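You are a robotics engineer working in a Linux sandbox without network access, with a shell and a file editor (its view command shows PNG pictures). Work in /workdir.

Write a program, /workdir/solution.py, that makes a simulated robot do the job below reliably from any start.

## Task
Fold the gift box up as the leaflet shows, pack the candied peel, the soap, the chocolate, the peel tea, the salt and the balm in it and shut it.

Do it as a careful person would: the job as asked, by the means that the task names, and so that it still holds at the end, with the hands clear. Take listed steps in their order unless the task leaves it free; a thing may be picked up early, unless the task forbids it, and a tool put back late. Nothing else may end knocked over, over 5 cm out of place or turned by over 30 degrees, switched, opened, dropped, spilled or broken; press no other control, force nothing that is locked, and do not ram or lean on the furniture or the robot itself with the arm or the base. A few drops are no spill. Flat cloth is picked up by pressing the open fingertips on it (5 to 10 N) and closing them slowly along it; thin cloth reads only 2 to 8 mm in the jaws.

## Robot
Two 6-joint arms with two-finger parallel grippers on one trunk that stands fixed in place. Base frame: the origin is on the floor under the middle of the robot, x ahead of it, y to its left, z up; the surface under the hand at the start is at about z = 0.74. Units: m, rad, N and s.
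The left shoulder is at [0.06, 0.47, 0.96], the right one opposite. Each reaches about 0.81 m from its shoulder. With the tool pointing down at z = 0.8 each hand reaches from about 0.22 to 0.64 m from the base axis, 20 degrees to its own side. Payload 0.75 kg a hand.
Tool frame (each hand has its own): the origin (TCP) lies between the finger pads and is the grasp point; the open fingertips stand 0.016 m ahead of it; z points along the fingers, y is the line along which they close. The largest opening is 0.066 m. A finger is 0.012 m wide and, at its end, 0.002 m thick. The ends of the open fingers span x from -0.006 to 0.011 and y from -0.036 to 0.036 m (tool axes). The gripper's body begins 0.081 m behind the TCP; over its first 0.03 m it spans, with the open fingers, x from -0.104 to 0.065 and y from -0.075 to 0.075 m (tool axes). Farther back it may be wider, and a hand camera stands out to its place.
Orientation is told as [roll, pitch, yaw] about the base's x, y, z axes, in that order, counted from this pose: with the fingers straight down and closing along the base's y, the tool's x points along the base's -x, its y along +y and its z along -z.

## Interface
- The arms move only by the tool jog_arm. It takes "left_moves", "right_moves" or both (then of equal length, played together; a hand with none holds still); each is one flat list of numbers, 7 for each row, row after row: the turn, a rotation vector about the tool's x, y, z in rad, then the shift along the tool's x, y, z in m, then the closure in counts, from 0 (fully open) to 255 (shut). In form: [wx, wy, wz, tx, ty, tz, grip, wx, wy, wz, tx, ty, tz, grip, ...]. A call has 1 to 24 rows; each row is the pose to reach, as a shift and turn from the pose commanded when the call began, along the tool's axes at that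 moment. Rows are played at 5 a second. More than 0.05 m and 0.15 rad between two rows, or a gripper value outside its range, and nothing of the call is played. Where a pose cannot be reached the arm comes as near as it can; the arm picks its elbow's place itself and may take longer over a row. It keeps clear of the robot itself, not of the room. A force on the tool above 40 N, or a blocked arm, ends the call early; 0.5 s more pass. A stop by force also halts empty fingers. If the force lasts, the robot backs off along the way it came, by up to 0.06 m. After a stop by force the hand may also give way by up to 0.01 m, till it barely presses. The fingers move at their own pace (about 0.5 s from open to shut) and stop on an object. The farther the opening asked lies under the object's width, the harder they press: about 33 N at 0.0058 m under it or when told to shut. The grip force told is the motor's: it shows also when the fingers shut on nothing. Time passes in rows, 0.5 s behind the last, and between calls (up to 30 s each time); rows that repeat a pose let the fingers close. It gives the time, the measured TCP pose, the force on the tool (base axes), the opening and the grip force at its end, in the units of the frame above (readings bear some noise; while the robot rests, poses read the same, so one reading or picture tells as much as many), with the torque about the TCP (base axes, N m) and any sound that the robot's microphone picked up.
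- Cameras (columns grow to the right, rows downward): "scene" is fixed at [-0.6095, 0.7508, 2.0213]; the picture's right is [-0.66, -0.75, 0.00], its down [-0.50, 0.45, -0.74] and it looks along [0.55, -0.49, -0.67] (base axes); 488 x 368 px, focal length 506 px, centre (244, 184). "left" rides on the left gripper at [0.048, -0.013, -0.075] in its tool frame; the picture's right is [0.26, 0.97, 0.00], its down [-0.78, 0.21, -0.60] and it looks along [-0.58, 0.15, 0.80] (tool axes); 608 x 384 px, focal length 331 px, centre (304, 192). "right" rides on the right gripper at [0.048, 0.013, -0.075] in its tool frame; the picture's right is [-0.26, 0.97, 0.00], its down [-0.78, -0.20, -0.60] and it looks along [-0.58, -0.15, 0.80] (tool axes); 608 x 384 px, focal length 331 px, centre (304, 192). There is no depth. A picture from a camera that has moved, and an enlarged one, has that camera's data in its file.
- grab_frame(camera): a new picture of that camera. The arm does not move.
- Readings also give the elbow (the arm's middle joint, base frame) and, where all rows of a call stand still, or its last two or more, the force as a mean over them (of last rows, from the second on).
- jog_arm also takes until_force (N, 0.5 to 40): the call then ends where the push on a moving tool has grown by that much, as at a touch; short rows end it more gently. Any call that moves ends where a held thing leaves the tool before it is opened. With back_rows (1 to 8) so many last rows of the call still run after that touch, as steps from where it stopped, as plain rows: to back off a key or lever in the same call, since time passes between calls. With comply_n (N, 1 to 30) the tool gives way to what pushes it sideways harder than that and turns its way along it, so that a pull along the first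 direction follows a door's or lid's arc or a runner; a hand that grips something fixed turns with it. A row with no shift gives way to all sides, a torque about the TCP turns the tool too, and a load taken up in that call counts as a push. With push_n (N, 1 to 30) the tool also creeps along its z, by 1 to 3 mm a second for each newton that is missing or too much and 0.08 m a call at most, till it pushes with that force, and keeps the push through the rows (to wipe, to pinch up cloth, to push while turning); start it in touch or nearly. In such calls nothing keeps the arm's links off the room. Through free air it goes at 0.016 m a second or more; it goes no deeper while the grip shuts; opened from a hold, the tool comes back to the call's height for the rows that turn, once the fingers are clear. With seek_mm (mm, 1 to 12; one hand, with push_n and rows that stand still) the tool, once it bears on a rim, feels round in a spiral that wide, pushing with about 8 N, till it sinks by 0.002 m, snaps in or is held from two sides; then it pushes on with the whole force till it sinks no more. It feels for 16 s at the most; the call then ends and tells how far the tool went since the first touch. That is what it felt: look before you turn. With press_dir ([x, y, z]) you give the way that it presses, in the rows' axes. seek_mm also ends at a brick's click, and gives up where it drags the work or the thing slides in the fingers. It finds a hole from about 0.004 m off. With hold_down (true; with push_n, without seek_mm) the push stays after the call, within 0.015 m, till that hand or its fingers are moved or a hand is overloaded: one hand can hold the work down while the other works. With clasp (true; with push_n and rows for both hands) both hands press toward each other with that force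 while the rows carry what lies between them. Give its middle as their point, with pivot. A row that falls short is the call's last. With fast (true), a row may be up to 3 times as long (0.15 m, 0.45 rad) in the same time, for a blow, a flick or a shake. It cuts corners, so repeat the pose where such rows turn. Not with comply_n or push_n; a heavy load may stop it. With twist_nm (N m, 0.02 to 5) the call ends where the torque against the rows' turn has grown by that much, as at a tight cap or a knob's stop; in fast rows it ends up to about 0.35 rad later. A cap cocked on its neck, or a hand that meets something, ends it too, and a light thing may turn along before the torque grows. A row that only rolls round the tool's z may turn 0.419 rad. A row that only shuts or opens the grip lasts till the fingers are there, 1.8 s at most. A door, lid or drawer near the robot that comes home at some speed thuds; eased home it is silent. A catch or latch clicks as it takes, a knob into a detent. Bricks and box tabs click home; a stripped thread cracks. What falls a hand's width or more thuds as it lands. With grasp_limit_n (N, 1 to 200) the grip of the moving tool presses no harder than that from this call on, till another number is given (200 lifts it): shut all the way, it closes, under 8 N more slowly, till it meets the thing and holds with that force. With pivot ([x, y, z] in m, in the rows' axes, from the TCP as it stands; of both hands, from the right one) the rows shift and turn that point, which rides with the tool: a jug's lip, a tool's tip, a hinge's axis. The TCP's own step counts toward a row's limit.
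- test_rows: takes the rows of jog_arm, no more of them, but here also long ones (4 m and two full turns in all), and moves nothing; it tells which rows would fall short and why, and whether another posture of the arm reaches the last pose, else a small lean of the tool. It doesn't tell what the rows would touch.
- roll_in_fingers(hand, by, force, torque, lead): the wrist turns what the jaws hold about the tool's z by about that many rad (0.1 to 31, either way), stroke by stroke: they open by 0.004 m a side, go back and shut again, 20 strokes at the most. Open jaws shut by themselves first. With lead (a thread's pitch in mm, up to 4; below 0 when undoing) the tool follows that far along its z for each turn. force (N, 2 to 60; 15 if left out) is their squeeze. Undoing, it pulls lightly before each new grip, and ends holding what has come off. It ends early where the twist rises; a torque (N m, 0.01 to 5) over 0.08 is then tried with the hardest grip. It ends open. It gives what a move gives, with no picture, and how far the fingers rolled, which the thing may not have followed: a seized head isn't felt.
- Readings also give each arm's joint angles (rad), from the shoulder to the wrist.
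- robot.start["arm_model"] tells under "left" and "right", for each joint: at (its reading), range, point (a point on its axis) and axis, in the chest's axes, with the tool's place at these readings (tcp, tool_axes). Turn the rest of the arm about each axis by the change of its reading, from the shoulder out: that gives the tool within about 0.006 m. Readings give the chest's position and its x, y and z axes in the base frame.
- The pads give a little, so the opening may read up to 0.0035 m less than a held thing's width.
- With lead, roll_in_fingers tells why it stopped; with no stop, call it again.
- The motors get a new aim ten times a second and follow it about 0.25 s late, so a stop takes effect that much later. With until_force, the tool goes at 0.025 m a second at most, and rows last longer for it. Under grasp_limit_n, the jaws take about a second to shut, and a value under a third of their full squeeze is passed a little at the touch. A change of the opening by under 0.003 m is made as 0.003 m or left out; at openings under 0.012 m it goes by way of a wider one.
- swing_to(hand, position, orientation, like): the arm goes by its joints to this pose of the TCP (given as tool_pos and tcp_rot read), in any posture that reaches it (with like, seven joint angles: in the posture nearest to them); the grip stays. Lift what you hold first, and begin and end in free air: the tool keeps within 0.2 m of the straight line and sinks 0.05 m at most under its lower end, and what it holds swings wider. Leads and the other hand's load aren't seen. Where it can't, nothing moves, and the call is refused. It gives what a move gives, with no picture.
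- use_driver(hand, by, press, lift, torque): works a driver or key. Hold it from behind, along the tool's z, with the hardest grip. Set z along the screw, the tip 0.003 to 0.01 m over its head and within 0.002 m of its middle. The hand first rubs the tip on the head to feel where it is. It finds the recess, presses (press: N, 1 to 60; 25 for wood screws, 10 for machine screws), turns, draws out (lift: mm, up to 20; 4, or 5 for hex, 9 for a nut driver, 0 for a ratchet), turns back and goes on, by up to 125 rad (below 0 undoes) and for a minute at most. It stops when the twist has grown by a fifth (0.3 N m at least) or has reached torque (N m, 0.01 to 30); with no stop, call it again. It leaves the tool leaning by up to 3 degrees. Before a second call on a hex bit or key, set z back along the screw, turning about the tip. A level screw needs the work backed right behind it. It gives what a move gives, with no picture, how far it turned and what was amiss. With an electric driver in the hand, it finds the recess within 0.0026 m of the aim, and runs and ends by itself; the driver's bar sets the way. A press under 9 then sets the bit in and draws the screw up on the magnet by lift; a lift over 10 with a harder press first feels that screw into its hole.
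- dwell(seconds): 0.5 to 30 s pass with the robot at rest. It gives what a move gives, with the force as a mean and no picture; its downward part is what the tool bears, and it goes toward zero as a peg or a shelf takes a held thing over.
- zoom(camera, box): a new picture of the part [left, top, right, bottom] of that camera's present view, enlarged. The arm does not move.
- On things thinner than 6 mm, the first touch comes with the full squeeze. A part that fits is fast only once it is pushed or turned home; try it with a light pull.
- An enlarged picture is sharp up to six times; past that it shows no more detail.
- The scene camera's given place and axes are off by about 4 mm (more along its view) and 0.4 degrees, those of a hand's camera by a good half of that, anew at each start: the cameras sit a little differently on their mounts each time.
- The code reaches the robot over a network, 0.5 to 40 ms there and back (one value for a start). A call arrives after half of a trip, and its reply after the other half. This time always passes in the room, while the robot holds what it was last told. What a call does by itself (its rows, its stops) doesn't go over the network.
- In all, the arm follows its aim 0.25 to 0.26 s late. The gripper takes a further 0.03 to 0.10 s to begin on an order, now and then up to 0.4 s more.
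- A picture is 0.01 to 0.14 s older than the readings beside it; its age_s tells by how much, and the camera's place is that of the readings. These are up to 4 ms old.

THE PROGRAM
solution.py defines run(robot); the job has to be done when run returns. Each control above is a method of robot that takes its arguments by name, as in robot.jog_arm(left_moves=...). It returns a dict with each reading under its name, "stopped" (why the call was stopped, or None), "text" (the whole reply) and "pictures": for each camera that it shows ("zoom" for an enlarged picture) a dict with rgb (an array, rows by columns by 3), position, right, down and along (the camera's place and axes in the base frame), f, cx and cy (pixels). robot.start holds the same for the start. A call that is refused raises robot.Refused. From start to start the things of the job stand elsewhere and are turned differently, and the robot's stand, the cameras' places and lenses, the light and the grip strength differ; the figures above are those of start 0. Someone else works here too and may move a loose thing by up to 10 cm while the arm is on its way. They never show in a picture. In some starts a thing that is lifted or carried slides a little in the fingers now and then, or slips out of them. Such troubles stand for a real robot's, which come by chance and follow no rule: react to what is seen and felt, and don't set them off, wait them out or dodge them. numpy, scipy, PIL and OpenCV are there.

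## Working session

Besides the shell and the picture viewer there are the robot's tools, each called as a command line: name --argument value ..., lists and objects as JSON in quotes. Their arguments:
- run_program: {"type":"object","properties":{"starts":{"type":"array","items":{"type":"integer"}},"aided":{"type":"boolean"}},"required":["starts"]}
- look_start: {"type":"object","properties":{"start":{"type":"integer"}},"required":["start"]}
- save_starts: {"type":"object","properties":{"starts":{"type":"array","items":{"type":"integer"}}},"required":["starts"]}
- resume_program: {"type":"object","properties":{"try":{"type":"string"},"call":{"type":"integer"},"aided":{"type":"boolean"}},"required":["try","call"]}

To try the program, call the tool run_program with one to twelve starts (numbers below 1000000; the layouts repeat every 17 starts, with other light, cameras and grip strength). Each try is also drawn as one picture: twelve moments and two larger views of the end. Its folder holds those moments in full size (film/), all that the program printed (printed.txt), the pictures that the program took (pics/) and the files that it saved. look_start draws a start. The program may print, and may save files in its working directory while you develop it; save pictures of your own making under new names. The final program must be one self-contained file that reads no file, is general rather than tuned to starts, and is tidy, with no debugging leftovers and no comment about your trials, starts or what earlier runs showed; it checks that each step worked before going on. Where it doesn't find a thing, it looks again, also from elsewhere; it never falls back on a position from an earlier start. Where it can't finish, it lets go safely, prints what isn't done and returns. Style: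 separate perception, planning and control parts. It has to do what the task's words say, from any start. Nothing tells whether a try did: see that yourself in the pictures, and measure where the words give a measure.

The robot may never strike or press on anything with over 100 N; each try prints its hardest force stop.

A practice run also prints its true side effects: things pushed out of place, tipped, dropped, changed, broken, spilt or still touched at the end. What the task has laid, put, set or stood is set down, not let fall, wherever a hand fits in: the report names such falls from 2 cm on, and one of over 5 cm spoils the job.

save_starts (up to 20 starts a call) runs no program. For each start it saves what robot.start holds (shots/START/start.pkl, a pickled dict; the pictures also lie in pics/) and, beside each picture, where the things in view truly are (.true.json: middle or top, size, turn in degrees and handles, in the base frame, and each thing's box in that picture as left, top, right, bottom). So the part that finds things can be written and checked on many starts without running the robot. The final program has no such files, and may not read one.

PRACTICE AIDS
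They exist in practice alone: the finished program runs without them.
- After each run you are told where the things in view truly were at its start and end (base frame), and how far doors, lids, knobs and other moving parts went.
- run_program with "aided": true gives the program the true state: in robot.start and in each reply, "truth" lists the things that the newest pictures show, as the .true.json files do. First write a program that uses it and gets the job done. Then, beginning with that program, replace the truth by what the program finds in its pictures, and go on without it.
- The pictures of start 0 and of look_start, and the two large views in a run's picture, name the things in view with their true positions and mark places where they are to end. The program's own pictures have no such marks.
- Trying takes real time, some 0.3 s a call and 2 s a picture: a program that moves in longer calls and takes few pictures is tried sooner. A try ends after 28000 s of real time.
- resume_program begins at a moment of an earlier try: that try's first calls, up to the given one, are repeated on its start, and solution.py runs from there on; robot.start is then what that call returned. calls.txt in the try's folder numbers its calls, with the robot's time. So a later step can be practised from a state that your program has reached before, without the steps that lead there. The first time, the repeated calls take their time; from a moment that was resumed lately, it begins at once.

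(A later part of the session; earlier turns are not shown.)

```bash
cd /workdir && ls && wc -l src/*.py dev/*.py && cat src/a_geometry.py
```

```text
dev
m.png
m_scene.png
pics
runs
shots
solution.py
src
src_v1
start0
   333 src/a_geometry.py
   356 src/b_perception.py
   239 src/c_control.py
   347 src/d_planning.py
    17 dev/an3.py
    32 dev/an_cal.py
    25 dev/an_cal2.py
    13 dev/an_k.py
    24 dev/an_sag.py
    41 dev/an_tip.py
    18 dev/an_top.py
    41 dev/an_views.py
    71 dev/box.py
    77 dev/dv.py
    47 dev/fake.py
    77 dev/fit.py
    37 dev/kin.py
     5 dev/load.py
    15 dev/mont.py
     8 dev/ortho.py
     8 dev/t1.py
    16 dev/t2.py
     8 dev/t3.py
    25 dev/t_cal.py
    61 dev/x_lid.py
    61 dev/x_lid_062.py
    39 dev/x_lift.py
  2041 total
"""Folds the gift box, packs the six gifts in it and shuts it."""

import re

import cv2
import numpy as np
from scipy.optimize import least_squares
from scipy.spatial.transform import Rotation

# ======================================================================
# Geometry
# ======================================================================

UP = np.array([0.0, 0.0, 1.0])
DOWN_POSE = np.diag([-1.0, 1.0, -1.0])
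HANDS = ("left", "right")
OTHER = {"left": "right", "right": "left"}
TABLE = 0.74
rad = np.radians


class Failed(Exception):
    """A step that could not be done."""


def vec(*values):
    return np.array(values, float)


def unit(v):
    v = np.asarray(v, float)
    return v / np.linalg.norm(v)


def wrap(angle):
    return (angle + np.pi) % (2 * np.pi) - np.pi


def turn(rotvec):
    return cv2.Rodrigues(np.asarray(rotvec, float))[0]


def turn_of(R):
    return Rotation.from_matrix(R).as_rotvec()


def pose(R=np.eye(3), p=(0, 0, 0)):
    T = np.eye(4)
    T[:3, :3] = R
    T[:3, 3] = p
    return T


def inverse(T):
    return pose(T[:3, :3].T, -T[:3, :3].T @ T[:3, 3])


def apply(T, points):
    return np.asarray(points, float) @ T[:3, :3].T + T[:3, 3]


def twist(x):
    """Pose from a rotation vector and a shift."""
    return pose(turn(x[:3]), x[3:6])


def twist_of(T):
    return np.r_[turn_of(T[:3, :3]), T[:3, 3]]


def blend(A, B, t):
    R = A[:3, :3] @ turn(t * turn_of(A[:3, :3].T @ B[:3, :3]))
    return pose(R, (1 - t) * A[:3, 3] + t * B[:3, 3])


def on_table(x, y, yaw, height=0.0):
    return pose(turn([0, 0, yaw]), [x, y, TABLE + height])


# ======================================================================
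# The robot's shape
# ======================================================================

SHOULDER = {"left": vec(0.06, 0.47, 0.96), "right": vec(0.06, -0.47, 0.96)}
MIRROR = {"left": -1.0, "right": 1.0}
UPPER_ARM, FOREARM, WRIST, CRANK = 0.3059, 0.2999, 0.1997, 0.196
Q_LOW = vec(-3.05, -1.81, 0.04, -3.05, -1.83, -3.05)
Q_HIGH = vec(3.05, 1.22, 3.10, 3.05, 2.19, 3.05)
OPEN = 0.066
TIP = vec(0.004, 0.0, 0.016)
FLARE = 0.096
FINGER = np.array([
    (0.0089, 0.0, 0.016), (-0.0007, 0.0, 0.016), (0.0089, 0.002, 0.016), (-0.0007, 0.002, 0.016),
    (0.0195, 0.005, -0.035), (0.0195, 0.023, -0.035), (0.031, 0.006, -0.050), (0.031, 0.029, -0.050),
    (-0.027, 0.007, -0.058), (-0.027, 0.030, -0.058), (0.033, 0.007, -0.060), (0.033, 0.030, -0.060),
    (0.022, 0.009, -0.081), (0.022, 0.028, -0.081), (-0.022, 0.009, -0.081), (-0.022, 0.028, -0.081)])


def finger_hulls(width):
    """Corner points of the two fingers in the tool frame."""
    return [(FINGER + [0, width / 2, 0]) * [1, side, 1] for side in (1, -1)]


def finger_points(T, width, side=0):
    """Corner points of one finger (side +1 or -1) or of both, with the tool at T."""
    return apply(T, np.vstack([hull for s, hull in zip((1, -1), finger_hulls(width)) if s != -side]))


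def pad_end(side, width):
    """The middle of a pad's end in the tool frame; side 0 for the middle between both."""
    return TIP + [0, side * width / 2, 0]


def block(low, high):
    return np.array([[x, y, z] for x in (low[0], high[0]) for y in (low[1], high[1]) for z in (low[2], high[2])])


def hand_hulls(width):
    """Convex parts that cover a hand, in the tool frame."""
    return finger_hulls(width) + [block((-0.035, -0.075, -0.13), (0.035, 0.075, -0.081)),
                                  block((-0.104, -0.025, -0.14), (-0.03, 0.025, -0.081)),
                                  block((0.03, -0.035, -0.11), (0.068, 0.035, -0.065)),
                                  block((-0.04, -0.045, -0.23), (0.04, 0.045, -0.11))]


def hand_pose(point, along, closing, local=TIP):
    """The tool pose that points `along`, closes as nearly as can be along `closing`, and has `local` at `point`."""
    z = unit(along)
    y = unit(closing - np.dot(closing, z) * z)
    R = np.column_stack([np.cross(y, z), y, z])
    return pose(R, point - R @ local)


def leaning(way, degrees):
    """The direction that leans from straight down toward `way`."""
    return unit(way) * np.sin(rad(degrees)) - UP * np.cos(rad(degrees))


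def shifted(T, shift):
    return pose(T[:3, :3], T[:3, 3] + shift)


def finger_pose(point, along, closing, side=0, width=0.0):
    """The pose with the end of one pad (side +1 or -1; 0 for both) over a point and down at its height."""
    T = hand_pose(point, along, closing, pad_end(side, width))
    return shifted(T, UP * (point[2] - finger_points(T, width, side)[:, 2].min()))


def chain(hand, q):
    """Elbow, wrist and tool pose at the joint angles q."""
    s = MIRROR[hand]
    waist = turn([0, 0, s * q[0]])
    elbow = SHOULDER[hand] + waist @ vec(np.sin(q[1] + CRANK), 0, np.cos(q[1] + CRANK)) * UPPER_ARM
    forearm = waist @ turn([0, q[1] + q[2], 0])
    wrist = elbow + forearm[:, 2] * FOREARM
    R = forearm @ turn([0, 0, s * q[3]]) @ turn([0, q[4], 0]) @ turn([0, 0, s * q[5]])
    return elbow, wrist, pose(R, wrist + WRIST * R[:, 2])


def forward(hand, q):
    return chain(hand, q)[2]


def joint_loads(hand, q, point, force):
    """The torques with which the joints exert that force at that point."""
    s = MIRROR[hand]
    elbow, wrist, tool = chain(hand, q)
    across = turn([0, 0, s * q[0]])[:, 1]
    forearm = unit(wrist - elbow)
    axes = [s * UP, across, across, s * forearm, turn(s * q[3] * forearm) @ across, s * tool[:3, 2]]
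    hubs = [SHOULDER[hand], SHOULDER[hand], elbow, wrist, wrist, wrist]
    return np.array([axis @ np.cross(point - hub, force) for axis, hub in zip(axes, hubs)])


def joints_for(hand, T):
    """Joint angles that give the tool pose T, or None where the arm is too short."""
    w = T[:3, 3] - WRIST * T[:3, 2] - SHOULDER[hand]
    azimuth, out = np.arctan2(w[1], w[0]), np.hypot(w[0], w[1])
    cos_bend = (w @ w - UPPER_ARM ** 2 - FOREARM ** 2) / (2 * UPPER_ARM * FOREARM)
    if abs(cos_bend) >= 1:
        return None
    bend = np.arccos(cos_bend)
    upper = np.arctan2(out, w[2]) - np.arctan2(FOREARM * np.sin(bend), UPPER_ARM + FOREARM * cos_bend)
    M = (turn([0, 0, azimuth]) @ turn([0, upper + bend, 0])).T @ T[:3, :3]
    s = MIRROR[hand]
    return vec(s * azimuth, upper - CRANK, bend + CRANK, s * np.arctan2(M[1, 2], M[0, 2]),
               np.arccos(np.clip(M[2, 2], -1, 1)), s * np.arctan2(M[2, 1], -M[2, 0]))


class ArmErrors:
    """How an arm truly stands, against its readings: joint zeros, foot and camera mount."""

    SPREAD = np.r_[0.03, 0.012, 0.012, 0.06, 0.035, 0.06, [0.006] * 2, [0.005] * 3, [0.004] * 3, [0.003] * 3]

    def __init__(self, hand, values=None):
        self.hand = hand
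        self.values = np.zeros(len(self.SPREAD)) if values is None else values
        v = self.values
        self.zeros = v[:6]
        tilt = turn([v[6], v[7], 0])
        self.foot = pose(tilt, SHOULDER[hand] - tilt @ SHOULDER[hand] + v[8:11])
        self.mount_turn = turn(v[11:14])
        self.mount_shift = v[14:17]

    def tool(self, q, read):
        return self.foot @ forward(self.hand, q + self.zeros) @ inverse(forward(self.hand, q)) @ read

    def mount(self, told):
        return pose(self.mount_turn @ told[:3, :3], told[:3, 3] + self.mount_shift)

    def joints(self, T):
        q = joints_for(self.hand, inverse(self.foot) @ T)
        return None if q is None else q - self.zeros


# ======================================================================
# The box's shape: X across, Y from the front wall to the lid, origin in the floor's middle
# ======================================================================

CARD = 0.0028
HALF_X, HALF_Y, WALL = 0.0965, 0.0815, 0.055
FOLDING_PLACE = vec(0.39, 0.19, 0.0)


def _mirrored(outline):
    return [(-x, y) for x, y in outline[::-1]]


def _flipped(outline):
    return [(x, -y) for x, y in outline[::-1]]


def _both(half):
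    return half + _mirrored(half)


_SIDE = [(0.0965, -0.0786), (0.1512, -0.0786), (0.1512, 0.0786), (0.0965, 0.0786)]
_EAR = [(0.0994, 0.0786), (0.1494, 0.0786), (0.1494, 0.118), (0.1394, 0.1378), (0.0994, 0.1378)]
_WING = [(0.0918, 0.1428), (0.101, 0.1444), (0.1102, 0.1504), (0.1206, 0.1612), (0.1302, 0.1756),
         (0.1388, 0.1944), (0.1388, 0.264), (0.0918, 0.2822)]
_INNER = [(0.0358, -0.1956), (0.0375, -0.1988), (0.068, -0.1988), (0.0698, -0.1956), (0.0907, -0.1956),
          (0.0936, -0.1432)]

# name: (parent, a point of the crease, its axis, outline)
PANELS = {
    "floor": (None, (0, 0), (1, 0), _both([(0.0965, -0.0815), (0.0965, 0.0815)])),
    "right side": ("floor", (0.0965, 0), (0, -1), _SIDE),
    "left side": ("floor", (-0.0965, 0), (0, 1), _mirrored(_SIDE)),
    "right back ear": ("right side", (0.1244, 0.0786), (1, 0), _EAR),
    "left back ear": ("left side", (-0.1244, 0.0786), (1, 0), _mirrored(_EAR)),
    "right front ear": ("right side", (0.1244, -0.0786), (-1, 0), _flipped(_EAR)),
    "left front ear": ("left side", (-0.1244, -0.0786), (-1, 0), _flipped(_mirrored(_EAR))),
    "front wall": ("floor", (0, -0.0815), (-1, 0), _both([(0.0978, -0.1376), (0.0978, -0.0815)])),
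    "wall top": ("front wall", (0, -0.1368), (-1, 0), _both([(0.094, -0.1432), (0.094, -0.1376)])),
    "inner wall": ("wall top", (0, -0.1432), (-1, 0), _both(_INNER)),
    "back wall": ("floor", (0, 0.0815), (1, 0), _both([(0.0963, 0.0815), (0.0963, 0.1368)])),
    "lid": ("back wall", (0, 0.1368), (1, 0), _both([(0.0922, 0.1368), (0.0922, 0.289)])),
    "right lid wing": ("lid", (0.0918, 0.2128), (0, -1), _WING),
    "left lid wing": ("lid", (-0.0918, 0.2128), (0, 1), _mirrored(_WING)),
    "lid flap": ("lid", (0, 0.289), (1, 0), _both([(0.087, 0.289), (0.0752, 0.3352)])),
}
NAMES = list(PANELS)
OUTLINES = {name: np.array([(x, y, 0.0) for x, y in PANELS[name][3]]) for name in NAMES}


class Box:
    """Where the box lies and how far each crease is folded."""

    def __init__(self, place, angles=None):
        self.place = np.array(place, float)
        self.angles = dict.fromkeys(NAMES[1:], 0.0)
        self.angles.update(angles or {})

    @property
    def frame(self):
        return on_table(*self.place, CARD / 2)

    def folded(self, angles):
        return Box(self.place, {**self.angles, **angles})

    def frames(self):
        """For each panel, the pose that takes its points on the flat blank to the room."""
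        frames = {"floor": self.frame}
        for name in NAMES[1:]:
            parent, point, axis, _ = PANELS[name]
            R, h = turn(vec(*axis, 0) * self.angles[name]), vec(*point, 0)
            frames[name] = frames[parent] @ pose(R, h - R @ h)
        return frames

    def point(self, x, y, z=0.0):
        return apply(self.frame, [x, y, z])

    def way(self, x, y, z=0.0):
        return self.frame[:3, :3] @ vec(x, y, z)


class Crease:
    """A crease of the box in the room: `out` runs over its unfolded panel, which folds toward `up`."""

    def __init__(self, box, name, at=0.0):
        parent, point, axis, _ = PANELS[name]
        frame = box.frames()[parent]
        self.hinge = apply(frame, vec(*point, 0) + at * abs(vec(*axis, 0)))
        self.axis, self.up = frame[:3, :3] @ vec(*axis, 0), frame[:3, 2]
        self.out = np.cross(self.up, self.axis)
        self.fold = np.degrees(box.angles[name])

    def way(self, degrees):
        return self.out * np.cos(rad(degrees)) + self.up * np.sin(rad(degrees))

    def point(self, degrees, radius, outside=CARD / 2):
        """A point on the outer face of the panel, folded by that angle."""
        return self.hinge + radius * self.way(degrees) + outside * self.way(degrees - 90)

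    def angle_of(self, point):
        """The fold at which the panel's outer face touches that point."""
        x, y = (point - self.hinge) @ self.out, (point - self.hinge) @ self.up
        return np.degrees(np.arctan2(y, x) + CARD / 2 / np.hypot(x, y)) % 360


def rest_after(degrees):
    """The fold that a crease keeps once it was held at that angle."""
    return 0.62 * (degrees - 8.5)


class Grip:
    """A hold on a panel by its faces: at a point of the flat blank, with the fingers pointing `along` it."""

    def __init__(self, name, point, along, side):
        self.name, self.local = name, hand_pose(vec(*point), vec(*along, 0), side * UP)

    def on(self, box):
        return box.frames()[self.name] @ self.local
```

```bash
cd /workdir && cat src/b_perception.py
```

```text
# ======================================================================
# Perception
# ======================================================================

def camera_pose(picture):
    u, _, v = np.linalg.svd(np.column_stack([picture["right"], picture["down"], picture["along"]]))
    return pose(u @ v, picture["position"])


def sample(image, uv):
    grid = uv.reshape(-1, 1, 2) if uv.ndim == 2 else uv
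    grid = grid.astype(np.float32)
    return cv2.remap(image, grid[..., 0], grid[..., 1], cv2.INTER_LINEAR).reshape(uv.shape[:-1] + image.shape[2:])


def in_front(points, near=0.01):
    """The part of a polygon (camera frame) that lies before the camera."""
    kept = []
    for a, b in zip(points, np.roll(points, -1, 0)):
        if a[2] >= near:
            kept.append(a)
        if (a[2] >= near) != (b[2] >= near):
            kept.append(a + (b - a) * (near - a[2]) / (b[2] - a[2]))
    return np.array(kept)


class View:
    """A picture from a hand's camera, with the arm's state at that time."""

    def __init__(self, picture, hand, told_mount, width, errors):
        self.rgb, self.f = picture["rgb"], picture["f"]
        self.centre = vec(picture["cx"] - 0.5, picture["cy"] - 0.5)
        self.shape = self.rgb.shape[:2]
        self.hand, self.told_mount, self.width = hand, told_mount, width
        self.read = camera_pose(picture) @ inverse(told_mount)
        self.q = joints_for(hand, self.read)
        self.camera = self.camera_by(errors)
        soft = cv2.GaussianBlur(self.rgb.astype(np.float32), (0, 0), 0.7)
        self.warmth = soft[..., 0] - soft[..., 2]
        tint = np.log(soft[..., 0] + 12) - np.log(soft[..., 2] + 12)
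        self.tint = tint
        self.hidden = np.zeros(self.shape, np.float32)
        for hull in finger_hulls(width):
            self.hide(apply(inverse(errors.mount(told_mount)), hull), 8 if errors.values.any() else 20)

    @property
    def evidence(self):
        """+1 where card is seen, -1 where something else is, 0 where the robot hides it."""
        return (np.where(self.tint > 0.25, 1, -1) * (1 - self.hidden)).astype(np.float32)

    def camera_by(self, errors):
        return errors.tool(self.q, self.read) @ errors.mount(self.told_mount)

    def pixels(self, Q):
        """Pixels of points given in the camera's frame."""
        return self.centre + self.f * Q[..., :2] / np.maximum(Q[..., 2:], 1e-3)

    def project(self, P):
        return self.pixels(apply(inverse(self.camera), P))

    def on_plane(self, uv, z):
        rays = np.concatenate([(uv - self.centre) / self.f, np.ones(uv.shape[:-1] + (1,))], -1) @ self.camera[:3, :3].T
        return self.camera[:3, 3] + rays * ((z - self.camera[2, 3]) / np.minimum(rays[..., 2:], -1e-3))

    def hide(self, Q, margin, near=0.006):
        """Marks what the convex body with the corners Q (camera frame) covers."""
        front, back = Q[Q[:, 2] >= near], Q[Q[:, 2] < near]
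        if len(front) == 0:
            return
        if len(back):
            t = (near - front[:, None, 2]) / (back[None, :, 2] - front[:, None, 2])
            front = np.vstack([front, (front[:, None] + t[..., None] * (back[None] - front[:, None])).reshape(-1, 3)])
        hull = cv2.convexHull(np.clip(self.pixels(front), -2e4, 2e4).astype(np.int32))
        cv2.fillConvexPoly(self.hidden, hull, 1.0)
        cv2.polylines(self.hidden, [hull], True, 1.0, 2 * margin)

    def card_edges(self, uv, outward, reach, hidden=None):
        """How far along `outward` the card ends, near each pixel uv, and where such an end was found."""
        k = 3
        steps = np.arange(-reach - k, reach + k + 1.0)
        line = uv[:, None] + steps[None, :, None] * outward[:, None]
        warmth, tint = sample(self.warmth, line), sample(self.tint, line)
        lost = sample(1 - (self.hidden if hidden is None else hidden), line) < 0.99

        def at(offset):
            return slice(k + offset, len(steps) - k + offset)

        drop = warmth[:, at(-1)] - warmth[:, at(1)] + 0.5 * (warmth[:, at(-2)] - warmth[:, at(2)])
        fits = (tint[:, at(-3)] > 0.2) & (tint[:, at(-3)] - tint[:, at(3)] > 0.15) & ~lost[:, at(-3)] & ~lost[:, at(3)]
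        score = np.where(fits, drop, 0) * np.exp(-0.5 * (steps[at(0)] / (0.9 * reach)) ** 2)
        i, j = np.arange(len(uv)), np.clip(score.argmax(1), 1, score.shape[1] - 2)
        a, b, c = drop[i, j - 1], drop[i, j], drop[i, j + 1]
        offset = steps[at(0)][j] + np.clip(0.5 * (a - c) / np.minimum(a - 2 * b + c, -1e-3), -1, 1)
        visible = ~lost[:, len(steps) // 2]
        return offset, (score[i, j] > 8) & visible, visible


def _rim_points(step=0.004):
    rows = []
    for index, name in enumerate(NAMES):
        for a, b in zip(OUTLINES[name], np.roll(OUTLINES[name], -1, 0)):
            n = int(np.linalg.norm(b - a) / step)
            rows += [[index, *(a + (k + 0.5) / n * (b - a)), *unit(b - a)] for k in range(n)]
    rows = np.array(rows)
    return rows[:, 0].astype(int), rows[:, 1:4], rows[:, 4:]


def _carried_by(name):
    return [] if name is None else [name] + _carried_by(PANELS[name][0])


RIM_PANEL, RIM_POINT, RIM_WAY = _rim_points()
MOVES = np.array([[crease in _carried_by(name) for crease in NAMES] for name in NAMES])


def box_mask(view, box, camera=None):
    to_camera = inverse(view.camera if camera is None else camera)
    mask = np.zeros(view.shape, np.uint8)
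    for name, frame in box.frames().items():
        Q = in_front(apply(to_camera @ frame, OUTLINES[name]))
        if len(Q) > 2:
            cv2.fillPoly(mask, [np.round(np.clip(view.pixels(Q), -3e4, 3e4) * 16).astype(np.int32)], 1, 8, 4)
    return mask.astype(np.float32)


def silhouette(view, box, camera):
    """Points on the box's outline as seen: their panels, places (camera frame) and outward ways (picture)."""
    frames = box.frames()
    T = np.array([inverse(camera) @ frames[name] for name in NAMES])[RIM_PANEL]
    Q = np.einsum("nij,nj->ni", T[:, :3, :3], RIM_POINT) + T[:, :3, 3]
    uv = view.pixels(Q)
    along = view.pixels(Q + 1e-3 * np.einsum("nij,nj->ni", T[:, :3, :3], RIM_WAY)) - uv
    outward = along[:, ::-1] * [1, -1] / (np.linalg.norm(along, axis=1, keepdims=True) + 1e-9)
    mask = box_mask(view, box, camera)
    step = sample(mask, uv - 3 * outward) - sample(mask, uv + 3 * outward)
    outward *= np.sign(step)[:, None]
    keep = ((abs(step) > 0.8) & (Q[:, 2] > 0.03) & (sample(mask, uv + 6 * outward) < 0.2)
            & np.all((uv > 5) & (uv < vec(*view.shape[::-1]) - 6), axis=1))
    face = T[:, :3, 2]
    Q = Q + face * np.sign(((view.pixels(Q + 1e-3 * face) - uv) * outward).sum(1))[:, None] * CARD / 2
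    return RIM_PANEL[keep], Q[keep], outward[keep]


def pixel_rates(view, Q, outward):
    """Pixels moved outward for each metre that the points Q move (camera frame)."""
    return np.column_stack([outward, -(outward * Q[:, :2]).sum(1) / Q[:, 2]]) * view.f / Q[:, 2:]


def robust_step(J, offsets, prior, pull, reach):
    """Least squares that lets go of strays; gives the step, its information and the residuals."""
    x = np.zeros(J.shape[1])
    for scale in (1.0, 0.5, 0.25, 0.25, 0.25, 0.25):
        weight = 1 / (1 + ((offsets - J @ x) / (scale * reach)) ** 2) / (reach / 3) ** 2
        information = (J * weight[:, None]).T @ J
        x = np.linalg.solve(information + prior, (J * weight[:, None]).T @ offsets + prior @ pull)
    return x, information, offsets - J @ x


def fit_camera(view, box, camera, reaches=(40, 40, 30, 20, 14, 10, 6, 4, 3, 3)):
    """The camera's pose by the box's outline, its information, and the share of the outline that agrees."""
    prior = np.diag([1 / 0.02 ** 2] * 3 + [1 / 0.004 ** 2] * 3)
    for reach in reaches:
        _, Q, outward = silhouette(view, box, camera)
        if len(Q) < 20:
            return None
        offsets, found, visible = view.card_edges(view.pixels(Q), outward, reach)
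        if found.sum() < 20:
            return None
        rates = pixel_rates(view, Q[found], outward[found])
        J = -np.hstack([np.cross(Q[found], rates), rates])
        x, information, rest = robust_step(J, offsets[found], prior, np.zeros(6), reach)
        camera = camera @ twist(x)
    return camera, information, (abs(rest) < 1).sum() / max(visible.sum(), 60)


def fit_box(views, box, doubt, slack=0.01, reaches=(30, 20, 14, 10, 6, 4, 3, 3)):
    """The box as the views show it, and the share of each panel's outline that agrees.

    `doubt` tells for some creases by how many degrees they may be off; `slack` does so for the place, in m.
    """
    spread = np.r_[slack, slack, slack * 6, [rad(doubt.get(name, 0.5)) for name in NAMES[1:]],
                   np.tile([0.002] * 3 + [0.0006] * 3, len(views))]
    first = np.r_[box.place, list(box.angles.values()), np.zeros(6 * len(views))]
    x, n = first.copy(), 2 + len(NAMES)
    for reach in reaches:
        creases = [Crease(box, name) for name in NAMES[1:]]
        blocks, offsets, panels, shown = [], [], [], []
        for k, view in enumerate(views):
            camera = view.camera @ twist(x[n + 6 * k:n + 6 * k + 6])
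            panel, Q, outward = silhouette(view, box, camera)
            if len(Q) == 0:
                continue
            offset, found, visible = view.card_edges(view.pixels(Q), outward, reach)
            shown.append(panel[visible])
            panel, Q = panel[found], Q[found]
            rates = pixel_rates(view, Q, outward[found])
            P, ways = apply(camera, Q), rates @ camera[:3, :3].T
            J = np.zeros((len(Q), len(x)))
            J[:, :2] = ways[:, :2]
            J[:, 2] = (np.cross(UP, P - box.point(0, 0)) * ways).sum(1)
            for c, crease in enumerate(creases):
                J[:, 3 + c] = (np.cross(crease.axis, P - crease.hinge) * ways).sum(1) * MOVES[panel, c + 1]
            J[:, n + 6 * k:n + 6 * k + 6] = -np.hstack([np.cross(Q, rates), rates])
            blocks.append(J), offsets.append(offset[found]), panels.append(panel)
        if sum(map(len, blocks)) < 20:
            return box, Agreement(np.zeros(0, int), np.zeros(0, int))
        step, _, rest = robust_step(np.vstack(blocks), np.concatenate(offsets), np.diag(4 / spread ** 2), first - x,
                                    reach)
        x += step
        box = Box(x[:3], dict(zip(NAMES[1:], x[3:n])))
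    return box, Agreement(np.concatenate(shown), np.concatenate(panels)[abs(rest) < 1.5])


class Agreement:
    """For each panel, how many points of its outline should be seen, and how many were."""

    def __init__(self, shown, found):
        self.shown, self.found = (np.bincount(panels, minlength=len(NAMES)) for panels in (shown, found))

    def share(self, *names):
        picks = [NAMES.index(name) for name in names or NAMES]
        return self.found[picks].sum() / max(self.shown[picks].sum(), 10 if names else 40)


def search_box(view, box, count=5):
    """Likely places of the box, anywhere near: its shadow from the camera is matched with the card seen."""
    cell, low, half, found = 0.005, vec(-0.2, -0.6), 76, []
    grid = low + cell * np.stack(np.mgrid[:250, :260], -1)
    Q = apply(inverse(view.camera), np.concatenate([grid, np.full(grid.shape[:2] + (1,), TABLE)], -1))
    evidence = sample(view.evidence, view.pixels(Q)) * (Q[..., 2] > 0.02)
    eye = view.camera[:3, 3]
    for yaw in np.arange(-np.pi, np.pi, rad(5)):
        shape = np.zeros((2 * half + 1,) * 2, np.float32)
        for name, frame in Box([*box.place[:2], yaw], box.angles).frames().items():
            P = apply(frame, OUTLINES[name])
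            P = eye + (P - eye) * (eye[2] - TABLE) / np.maximum(eye[2] - P[:, 2:], 0.03)
            corners = (P[:, :2] - box.place[:2])[:, ::-1] / cell + half
            cv2.fillPoly(shape, [np.round(corners * 16).astype(np.int32)], 1.0, 8, 4)
        score = cv2.matchTemplate(evidence, shape, cv2.TM_CCORR)
        at = np.unravel_index(score.argmax(), score.shape)
        found.append((score.max(), Box([*(low + cell * (np.array(at) + half)), yaw], box.angles)))
    return [box for _, box in sorted(found, key=lambda item: -item[0])[:count]]


def search_fold(view, box, name, degrees):
    """The box with that crease at the one of these angles that covers the card seen best."""
    evidence = view.evidence
    return max((box.folded({name: rad(a)}) for a in degrees), key=lambda box: (box_mask(view, box) * evidence).sum())


def follow_box(view, box, name=None):
    """The box as it is now, given how it was thought to be and the crease that was last worked on."""
    doubt = {crease: 4 for crease, angle in box.angles.items() if angle > rad(8)}

    def fitted(box, slack):
        if name is None:
            return fit_box([view], box, doubt, slack)
        box = fit_box([view], box, {**doubt, name: 15}, slack, (30, 20, 12, 6))[0]
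        box = search_fold(view, box, name, range(0, 125, 3))
        return fit_box([view], box, {**doubt, name: 10}, 0.004, (12, 8, 6, 4, 3, 3))

    fits = [fitted(box, 0.01)]
    if fits[0][1].share() < 0.85:
        fits += [fitted(guess, 0.015) for guess in search_box(view, box)]
    return max(fits, key=lambda fit: fit[1].share())


def finger_edges():
    """Points and ways along the fingers' outline as their own camera sees it, and a point within."""
    y, rows = OPEN / 2, []
    lines = (((0.0008, y, 0.016), (0.0074, y, 0.016), 8),
             ((-0.0014, y + 0.0002, 0.014), (-0.0149, y + 0.0038, -0.024), 16),
             ((0.0095, y + 0.0041, 0.013), (0.0152, y + 0.015, -0.014), 16))
    for side in (vec(1, 1, 1), vec(1, -1, 1)):
        for a, b, n in lines:
            a, b = side * a, side * b
            rows += [[a + t * (b - a), unit(b - a), side * (0.002, y + 0.004, -0.002)] for t in np.linspace(0, 1, n)]
    return np.moveaxis(np.array(rows), 1, 0)


def find_fingertips(views):
    """Where the middle between the open fingertips lies in the camera's frame, from views over the card."""
    to_camera = inverse(views[0].told_mount)
    points, ways, within = finger_edges()
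    shift, nothing = np.zeros(3), np.zeros(views[0].shape, np.float32)
    for reach in (30, 30, 18, 10, 5, 3, 3):
        Q = apply(to_camera, points) + shift
        uv = views[0].pixels(Q)
        along = views[0].pixels(Q + 1e-3 * ways @ to_camera[:3, :3].T) - uv
        inward = along[:, ::-1] * [1, -1] / np.linalg.norm(along, axis=1, keepdims=True)
        inward *= np.sign(((views[0].pixels(apply(to_camera, within) + shift) - uv) * inward).sum(1))[:, None]
        seen = [view.card_edges(uv, inward, reach, nothing) for view in views]
        J = np.vstack([pixel_rates(views[0], Q, inward)[found] for _, found, _ in seen])
        offsets = np.concatenate([offsets[found] for offsets, found, _ in seen])
        x, information, _ = robust_step(J, offsets, np.eye(3) / 0.003 ** 2, -shift, reach)
        shift += x
    return apply(to_camera, TIP) + shift, information


def whitener(information, noise):
    """Weights for a measurement with that information and some further, independent noise."""
    n = len(information)
    covariance = np.linalg.inv(information + 1e-3 * np.eye(n)) + np.diag(np.square(noise))
    return np.linalg.cholesky(np.linalg.inv(covariance)).T


def calibrate(sightings, fingertips):
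    """The errors of both arms and the blank's place that best explain all sightings, and each one's misfit.

    A sighting is (view, camera pose in the blank's frame, its information, the blank's rough place).
    """
    n = len(ArmErrors.SPREAD)
    weights = [whitener(information / 4, [0.0015] * 3 + [0.0004] * 3) for _, _, information, _ in sightings]
    tip_weights = {hand: whitener(information / 4, [0.0002] * 3) for hand, (_, information) in fingertips.items()}
    mounts = {view.hand: view.told_mount for view, *_ in sightings}

    def unpack(x):
        return {hand: ArmErrors(hand, x[k * n:(k + 1) * n]) for k, hand in enumerate(HANDS)}, x[2 * n:]

    def misfit(x):
        errors, place = unpack(x)
        rows = [x[:2 * n] / np.tile(ArmErrors.SPREAD, 2)]
        for hand, (tip, _) in fingertips.items():
            rows.append(tip_weights[hand] @ (apply(inverse(errors[hand].mount(mounts[hand])), TIP) - tip))
        for (view, camera, _, _), weight in zip(sightings, weights):
            seen = Box(place).frame @ camera
            rows.append(weight @ twist_of(inverse(seen) @ view.camera_by(errors[view.hand])))
        return np.concatenate(rows)

    x = np.r_[np.zeros(2 * n), np.median([place for *_, place in sightings], axis=0)]
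    x = least_squares(misfit, x, x_scale=0.01, max_nfev=15).x
    x = least_squares(misfit, x, x_scale=0.01, loss="soft_l1", f_scale=2.0, max_nfev=15).x
    rest = np.sqrt((misfit(x)[-6 * len(sightings):].reshape(-1, 6) ** 2).mean(1))
    return (*unpack(x), rest)


def calibrate_on_blank(views):
    """The arms' errors and the flat blank's place from views of it, or None where they don't agree."""
    def sighting(view, guesses, camera):
        fits = [(fit_camera(view, box, camera), box) for box in guesses]
        fits = [(fit, box) for fit, box in fits if fit and fit[2] > 0.8]
        if fits:
            (camera, information, _), box = max(fits, key=lambda item: item[0][2])
            return view, inverse(box.frame) @ camera, information, box.place

    fingertips = {hand: find_fingertips([view for view in views if view.hand == hand]) for hand in HANDS}
    sightings = [sighting(view, search_box(view, Box(FOLDING_PLACE), 4), view.camera) for view in views]
    for _ in range(2):
        sightings = [found for found in sightings if found]
        if min(sum(found[0].hand == hand for found in sightings) for hand in HANDS) < 3:
            return None
        errors, place, rest = calibrate(sightings, fingertips)
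        sightings = [sighting(view, [Box(place)], view.camera_by(errors[view.hand])) for view in views]
    good = [sum(found is not None and found[0].hand == hand for found in sightings) for hand in HANDS]
    return (errors, Box(place)) if rest.max() < 2.5 and min(good) >= 6 else None
```

```bash
cd /workdir && cat src/c_control.py
```

```text
# ======================================================================
# Control
# ======================================================================

ROW_SHIFT, ROW_TURN, ROWS_A_CALL = 0.045, 0.14, 24
SAG_RATE = vec(0, 0.0223, 0.028, 0.11, 0.085, 0)
DRAG = vec(0.0038, 0.0133, 0.009, 0.0028, 0.0026, 0.006)
REVERSAL = 0.003
Q_EASY_LOW = vec(-2.5, -1.5, 0.7, -2.4, 0.3, -2.9)
Q_EASY_HIGH = vec(2.5, 1.12, 2.9, 2.4, 2.05, 2.9)
STIFFNESS = vec(85, 240, 215, 52, 80, 10)


def read_pose(reply, hand):
    R = Rotation.from_euler("xyz", reply[hand + "_tcp_rot"]).as_matrix() @ DOWN_POSE
    return pose(R, reply[hand + "_tool_pos"])


def counts(width):
    return float(np.clip(255 * (1 - width / OPEN), 0, 255))


def sag(hand, q):
    """How far the joints give under the arm's weight."""
    elbow, wrist, tool = chain(hand, q)
    load = joint_loads(hand, q, apply(tool, [0, 0, -0.11]), -UP)
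    load[:3] += joint_loads(hand, q, (elbow + wrist) / 2, -0.9 * UP)[:3]
    load[:2] += joint_loads(hand, q, (elbow + SHOULDER[hand]) / 2, -0.8 * UP)[:2]
    return SAG_RATE * load


class Step:
    """A tool pose with an opening and a force to exert; what is left out stays as it was."""

    def __init__(self, tool=None, width=None, push=None):
        self.tool, self.width = tool, width
        self.push = None if push is None else np.zeros(3) + push

    def then(self, step):
        step = step if isinstance(step, Step) else Step(step)
        return Step(*(old if new is None else new for old, new in
                      zip((self.tool, self.width, self.push), (step.tool, step.width, step.push))))

    def toward(self, step, t):
        return Step(blend(self.tool, step.tool, t), (1 - t) * self.width + t * step.width,
                    (1 - t) * self.push + t * step.push)


class Arm:
    """One arm: its readings, its errors and what it was last told."""

    def __init__(self, hand, reply):
        self.hand = hand
        self.errors = ArmErrors(hand)
        self.lift = 0.0
        self.take(reply)
        self.told_mount = inverse(self.read) @ camera_pose(reply["pictures"][hand])
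        self.grip = OPEN
        self.halted()
        self.give_up()

    def take(self, reply):
        self.read = read_pose(reply, self.hand)
        self.q = np.delete(reply[self.hand + "_joint angles"], 2)
        self.width = reply[self.hand + "_grip_width"]
        self.force = np.array(reply[self.hand + "_ft_force"])
        self.squeeze = reply[self.hand + "_gripper_force"]

    def halted(self):
        """At the start and after a stop the robot just holds the arm where it is."""
        self.ordered = forward(self.hand, self.q - sag(self.hand, self.q))
        self.adrift = True

    def give_up(self):
        """Drops what the arm was last meant to do."""
        self.wanted, self.aim = self.ordered, self.q.copy()
        self.heading, self.push = np.zeros(6), np.zeros(3)

    @property
    def tool(self):
        """Where the tool truly is."""
        return shifted(self.errors.tool(self.q, self.read), self.lift * UP)

    @property
    def goal(self):
        """Where the tool was last meant to be."""
        return shifted(self.errors.tool(self.aim, forward(self.hand, self.aim)), self.lift * UP)

    def lowest(self, side=0):
        """The height of the lowest point of one finger (side +1 or -1) or of both."""
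        return finger_points(self.tool, self.width, side)[:, 2].min()

    def hulls(self):
        """Convex parts that cover the hand and the forearm, in the room."""
        elbow, wrist, _ = chain(self.hand, self.q)
        joint = block([-0.035] * 3, [0.035] * 3)
        return [apply(self.tool, hull) for hull in hand_hulls(self.width)] + [np.vstack([elbow + joint, wrist + joint])]

    def joints(self, T):
        q = self.errors.joints(shifted(T, -self.lift * UP))
        if q is None or np.any(q < Q_LOW + 0.03) or np.any(q > Q_HIGH - 0.015):
            raise Failed(f"the {self.hand} hand cannot reach {np.round(T[:3, 3], 3)}")
        return q

    def at_ease(self, T):
        """Whether the arm takes that pose with room to spare."""
        q = self.errors.joints(T)
        return q is not None and np.all(q > Q_EASY_LOW) and np.all(q < Q_EASY_HIGH)

    def easiest(self, poses):
        """The first of the poses that the arm takes with room to spare."""
        for T in poses:
            if self.at_ease(T):
                return T
        raise Failed(f"the {self.hand} hand cannot reach its work")

    def order_for(self, q, push):
        """The pose to order so that, in spite of sag and friction, the joints come to q and exert that push."""
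        self.heading = np.clip(self.heading + (q - self.aim) / REVERSAL, -1, 1)
        self.aim, self.push = q, push
        give = joint_loads(self.hand, q, apply(forward(self.hand, q), TIP), push) / STIFFNESS
        self.wanted = forward(self.hand, q - sag(self.hand, q) + DRAG * self.heading + give)
        return self.wanted


class Body:
    """Moves the two arms along true poses."""

    def __init__(self, robot):
        self.robot = robot
        self.arms = {hand: Arm(hand, robot.start) for hand in HANDS}
        self.reply = robot.start

    def take(self, reply):
        self.reply = reply
        for arm in self.arms.values():
            arm.take(reply)

    def swing(self, hand, q):
        arm = self.arms[hand]
        arm.heading[:] = 0
        order = arm.order_for(q, np.zeros(3))
        angles = Rotation.from_matrix(order[:3, :3] @ DOWN_POSE).as_euler("xyz")
        self.take(self.robot.swing_to(hand=hand, position=order[:3, 3].tolist(), orientation=angles.tolist(),
                                      like=np.insert(q, 2, 0).tolist()))
        arm.ordered, arm.adrift = order, False

    def travel(self, hand, end, width=None):
        """Takes a hand through free air, by a straight way of its joints."""
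        arm = self.arms[hand]
        start = arm.aim
        width = arm.grip if width is None else width
        trail = [forward(hand, start + t * (end - start)) for t in np.linspace(0, 1, 9)]
        gaps = np.array([twist_of(inverse(A) @ B) for A, B in zip(trail, trail[1:])])
        n = int(8 * max(np.linalg.norm(gaps[:, :3], axis=1).max() / 0.13,
                        np.linalg.norm(gaps[:, 3:], axis=1).max() / 0.04)) + 1
        step = Step(None, width, 0)
        return self.play({hand: [(start + (k + 1) / n * (end - start), step) for k in range(n)]})

    def limit_grip(self, hand, force):
        arm = self.arms[hand]
        self.take(self.robot.jog_arm(**{hand + "_moves": [0.0] * 6 + [counts(arm.grip)]}, grasp_limit_n=force))

    def wait(self, seconds):
        self.take(self.robot.dwell(seconds=seconds))

    def move(self, speed=0.15, **paths):
        """Takes each hand through its list of steps; two lists are played together."""
        tracks = {}
        for hand, path in paths.items():
            arm = self.arms[hand]
            tracks[hand] = [Step(arm.goal, arm.grip, arm.push)]
            for step in path:
                tracks[hand].append(tracks[hand][-1].then(step))
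        legs = max(map(len, tracks.values()))
        for track in tracks.values():
            track += [track[-1]] * (legs - len(track))
        shift = min(speed / 5, 0.03)
        plan = {hand: [] for hand in tracks}
        for k in range(1, legs):
            gaps = [twist_of(inverse(track[k - 1].tool) @ track[k].tool) for track in tracks.values()]
            n = int(max(max(np.linalg.norm(gap[3:]) / shift, np.linalg.norm(gap[:3]) / min(0.11, shift * 12))
                        for gap in gaps)) + 1
            for hand, track in tracks.items():
                steps = [track[k - 1].toward(track[k], (i + 1) / n) for i in range(n)]
                plan[hand] += [(self.arms[hand].joints(step.tool), step) for step in steps]
        return self.play(plan)

    def play(self, plan):
        """Plays the rows, and goes on where a held thing only left the fingers; tells whether all were played."""
        orders = {hand: [(self.arms[hand].order_for(q, step.push), step.width) for q, step in rows]
                  for hand, rows in plan.items()}
        played = True
        while any(orders.values()):
            orders, call, done = self._within_limits(orders), {}, ROWS_A_CALL
            for hand, rows in orders.items():
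                arm, rows = self.arms[hand], rows[:ROWS_A_CALL]
                back = inverse(arm.ordered)
                call[hand + "_moves"] = [float(v) for T, width in rows for v in (*twist_of(back @ T), counts(width))]
                arm.ordered, arm.grip = rows[-1]
            self.take(self.robot.jog_arm(**call))
            if not self.reply["stopped"]:
                orders = {hand: rows[done:] for hand, rows in orders.items()}
                continue
            for arm in self.arms.values():
                arm.halted()
            slip = re.search(r"row (\d+).*left the tool", self.reply["stopped"])
            if slip:
                orders = {hand: rows[max(int(slip[1]) - 1, 1):] or rows[-1:] for hand, rows in orders.items()}
            else:
                for hand in orders:
                    self.arms[hand].give_up()
                orders, played = {}, False
            count = max([1, *map(len, orders.values())])
            orders = {hand: orders.get(hand, [(arm.wanted, arm.grip)] * count) for hand, arm in self.arms.items()}
        return played

    def _within_limits(self, orders):
        """Adds rows where the step between two is longer than the robot takes."""
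        last = {hand: self.arms[hand].ordered for hand in orders}
        out = {hand: [] for hand in orders}
        for row in zip(*orders.values()):
            steps = [twist_of(inverse(last[hand]) @ T) for hand, (T, _) in zip(orders, row)]
            n = int(max(max(np.linalg.norm(s[:3]) / ROW_TURN, np.linalg.norm(s[3:]) / ROW_SHIFT) for s in steps)) + 1
            for hand, (T, width) in zip(orders, row):
                out[hand] += [(blend(last[hand], T, (k + 1) / n), width) for k in range(n)]
                last[hand] = T
        return out

    def look(self, hand):
        """A picture from that hand's camera, once the arm has come to rest."""
        arm = self.arms[hand]
        self.take(self.robot.dwell(seconds=0.5))
        picture = self.robot.grab_frame(camera=hand)["pictures"][hand]
        view = View(picture, hand, arm.told_mount, arm.width, arm.errors)
        for hull in self.arms[OTHER[hand]].hulls():
            view.hide(apply(inverse(view.camera), hull), 6)
        return view
```

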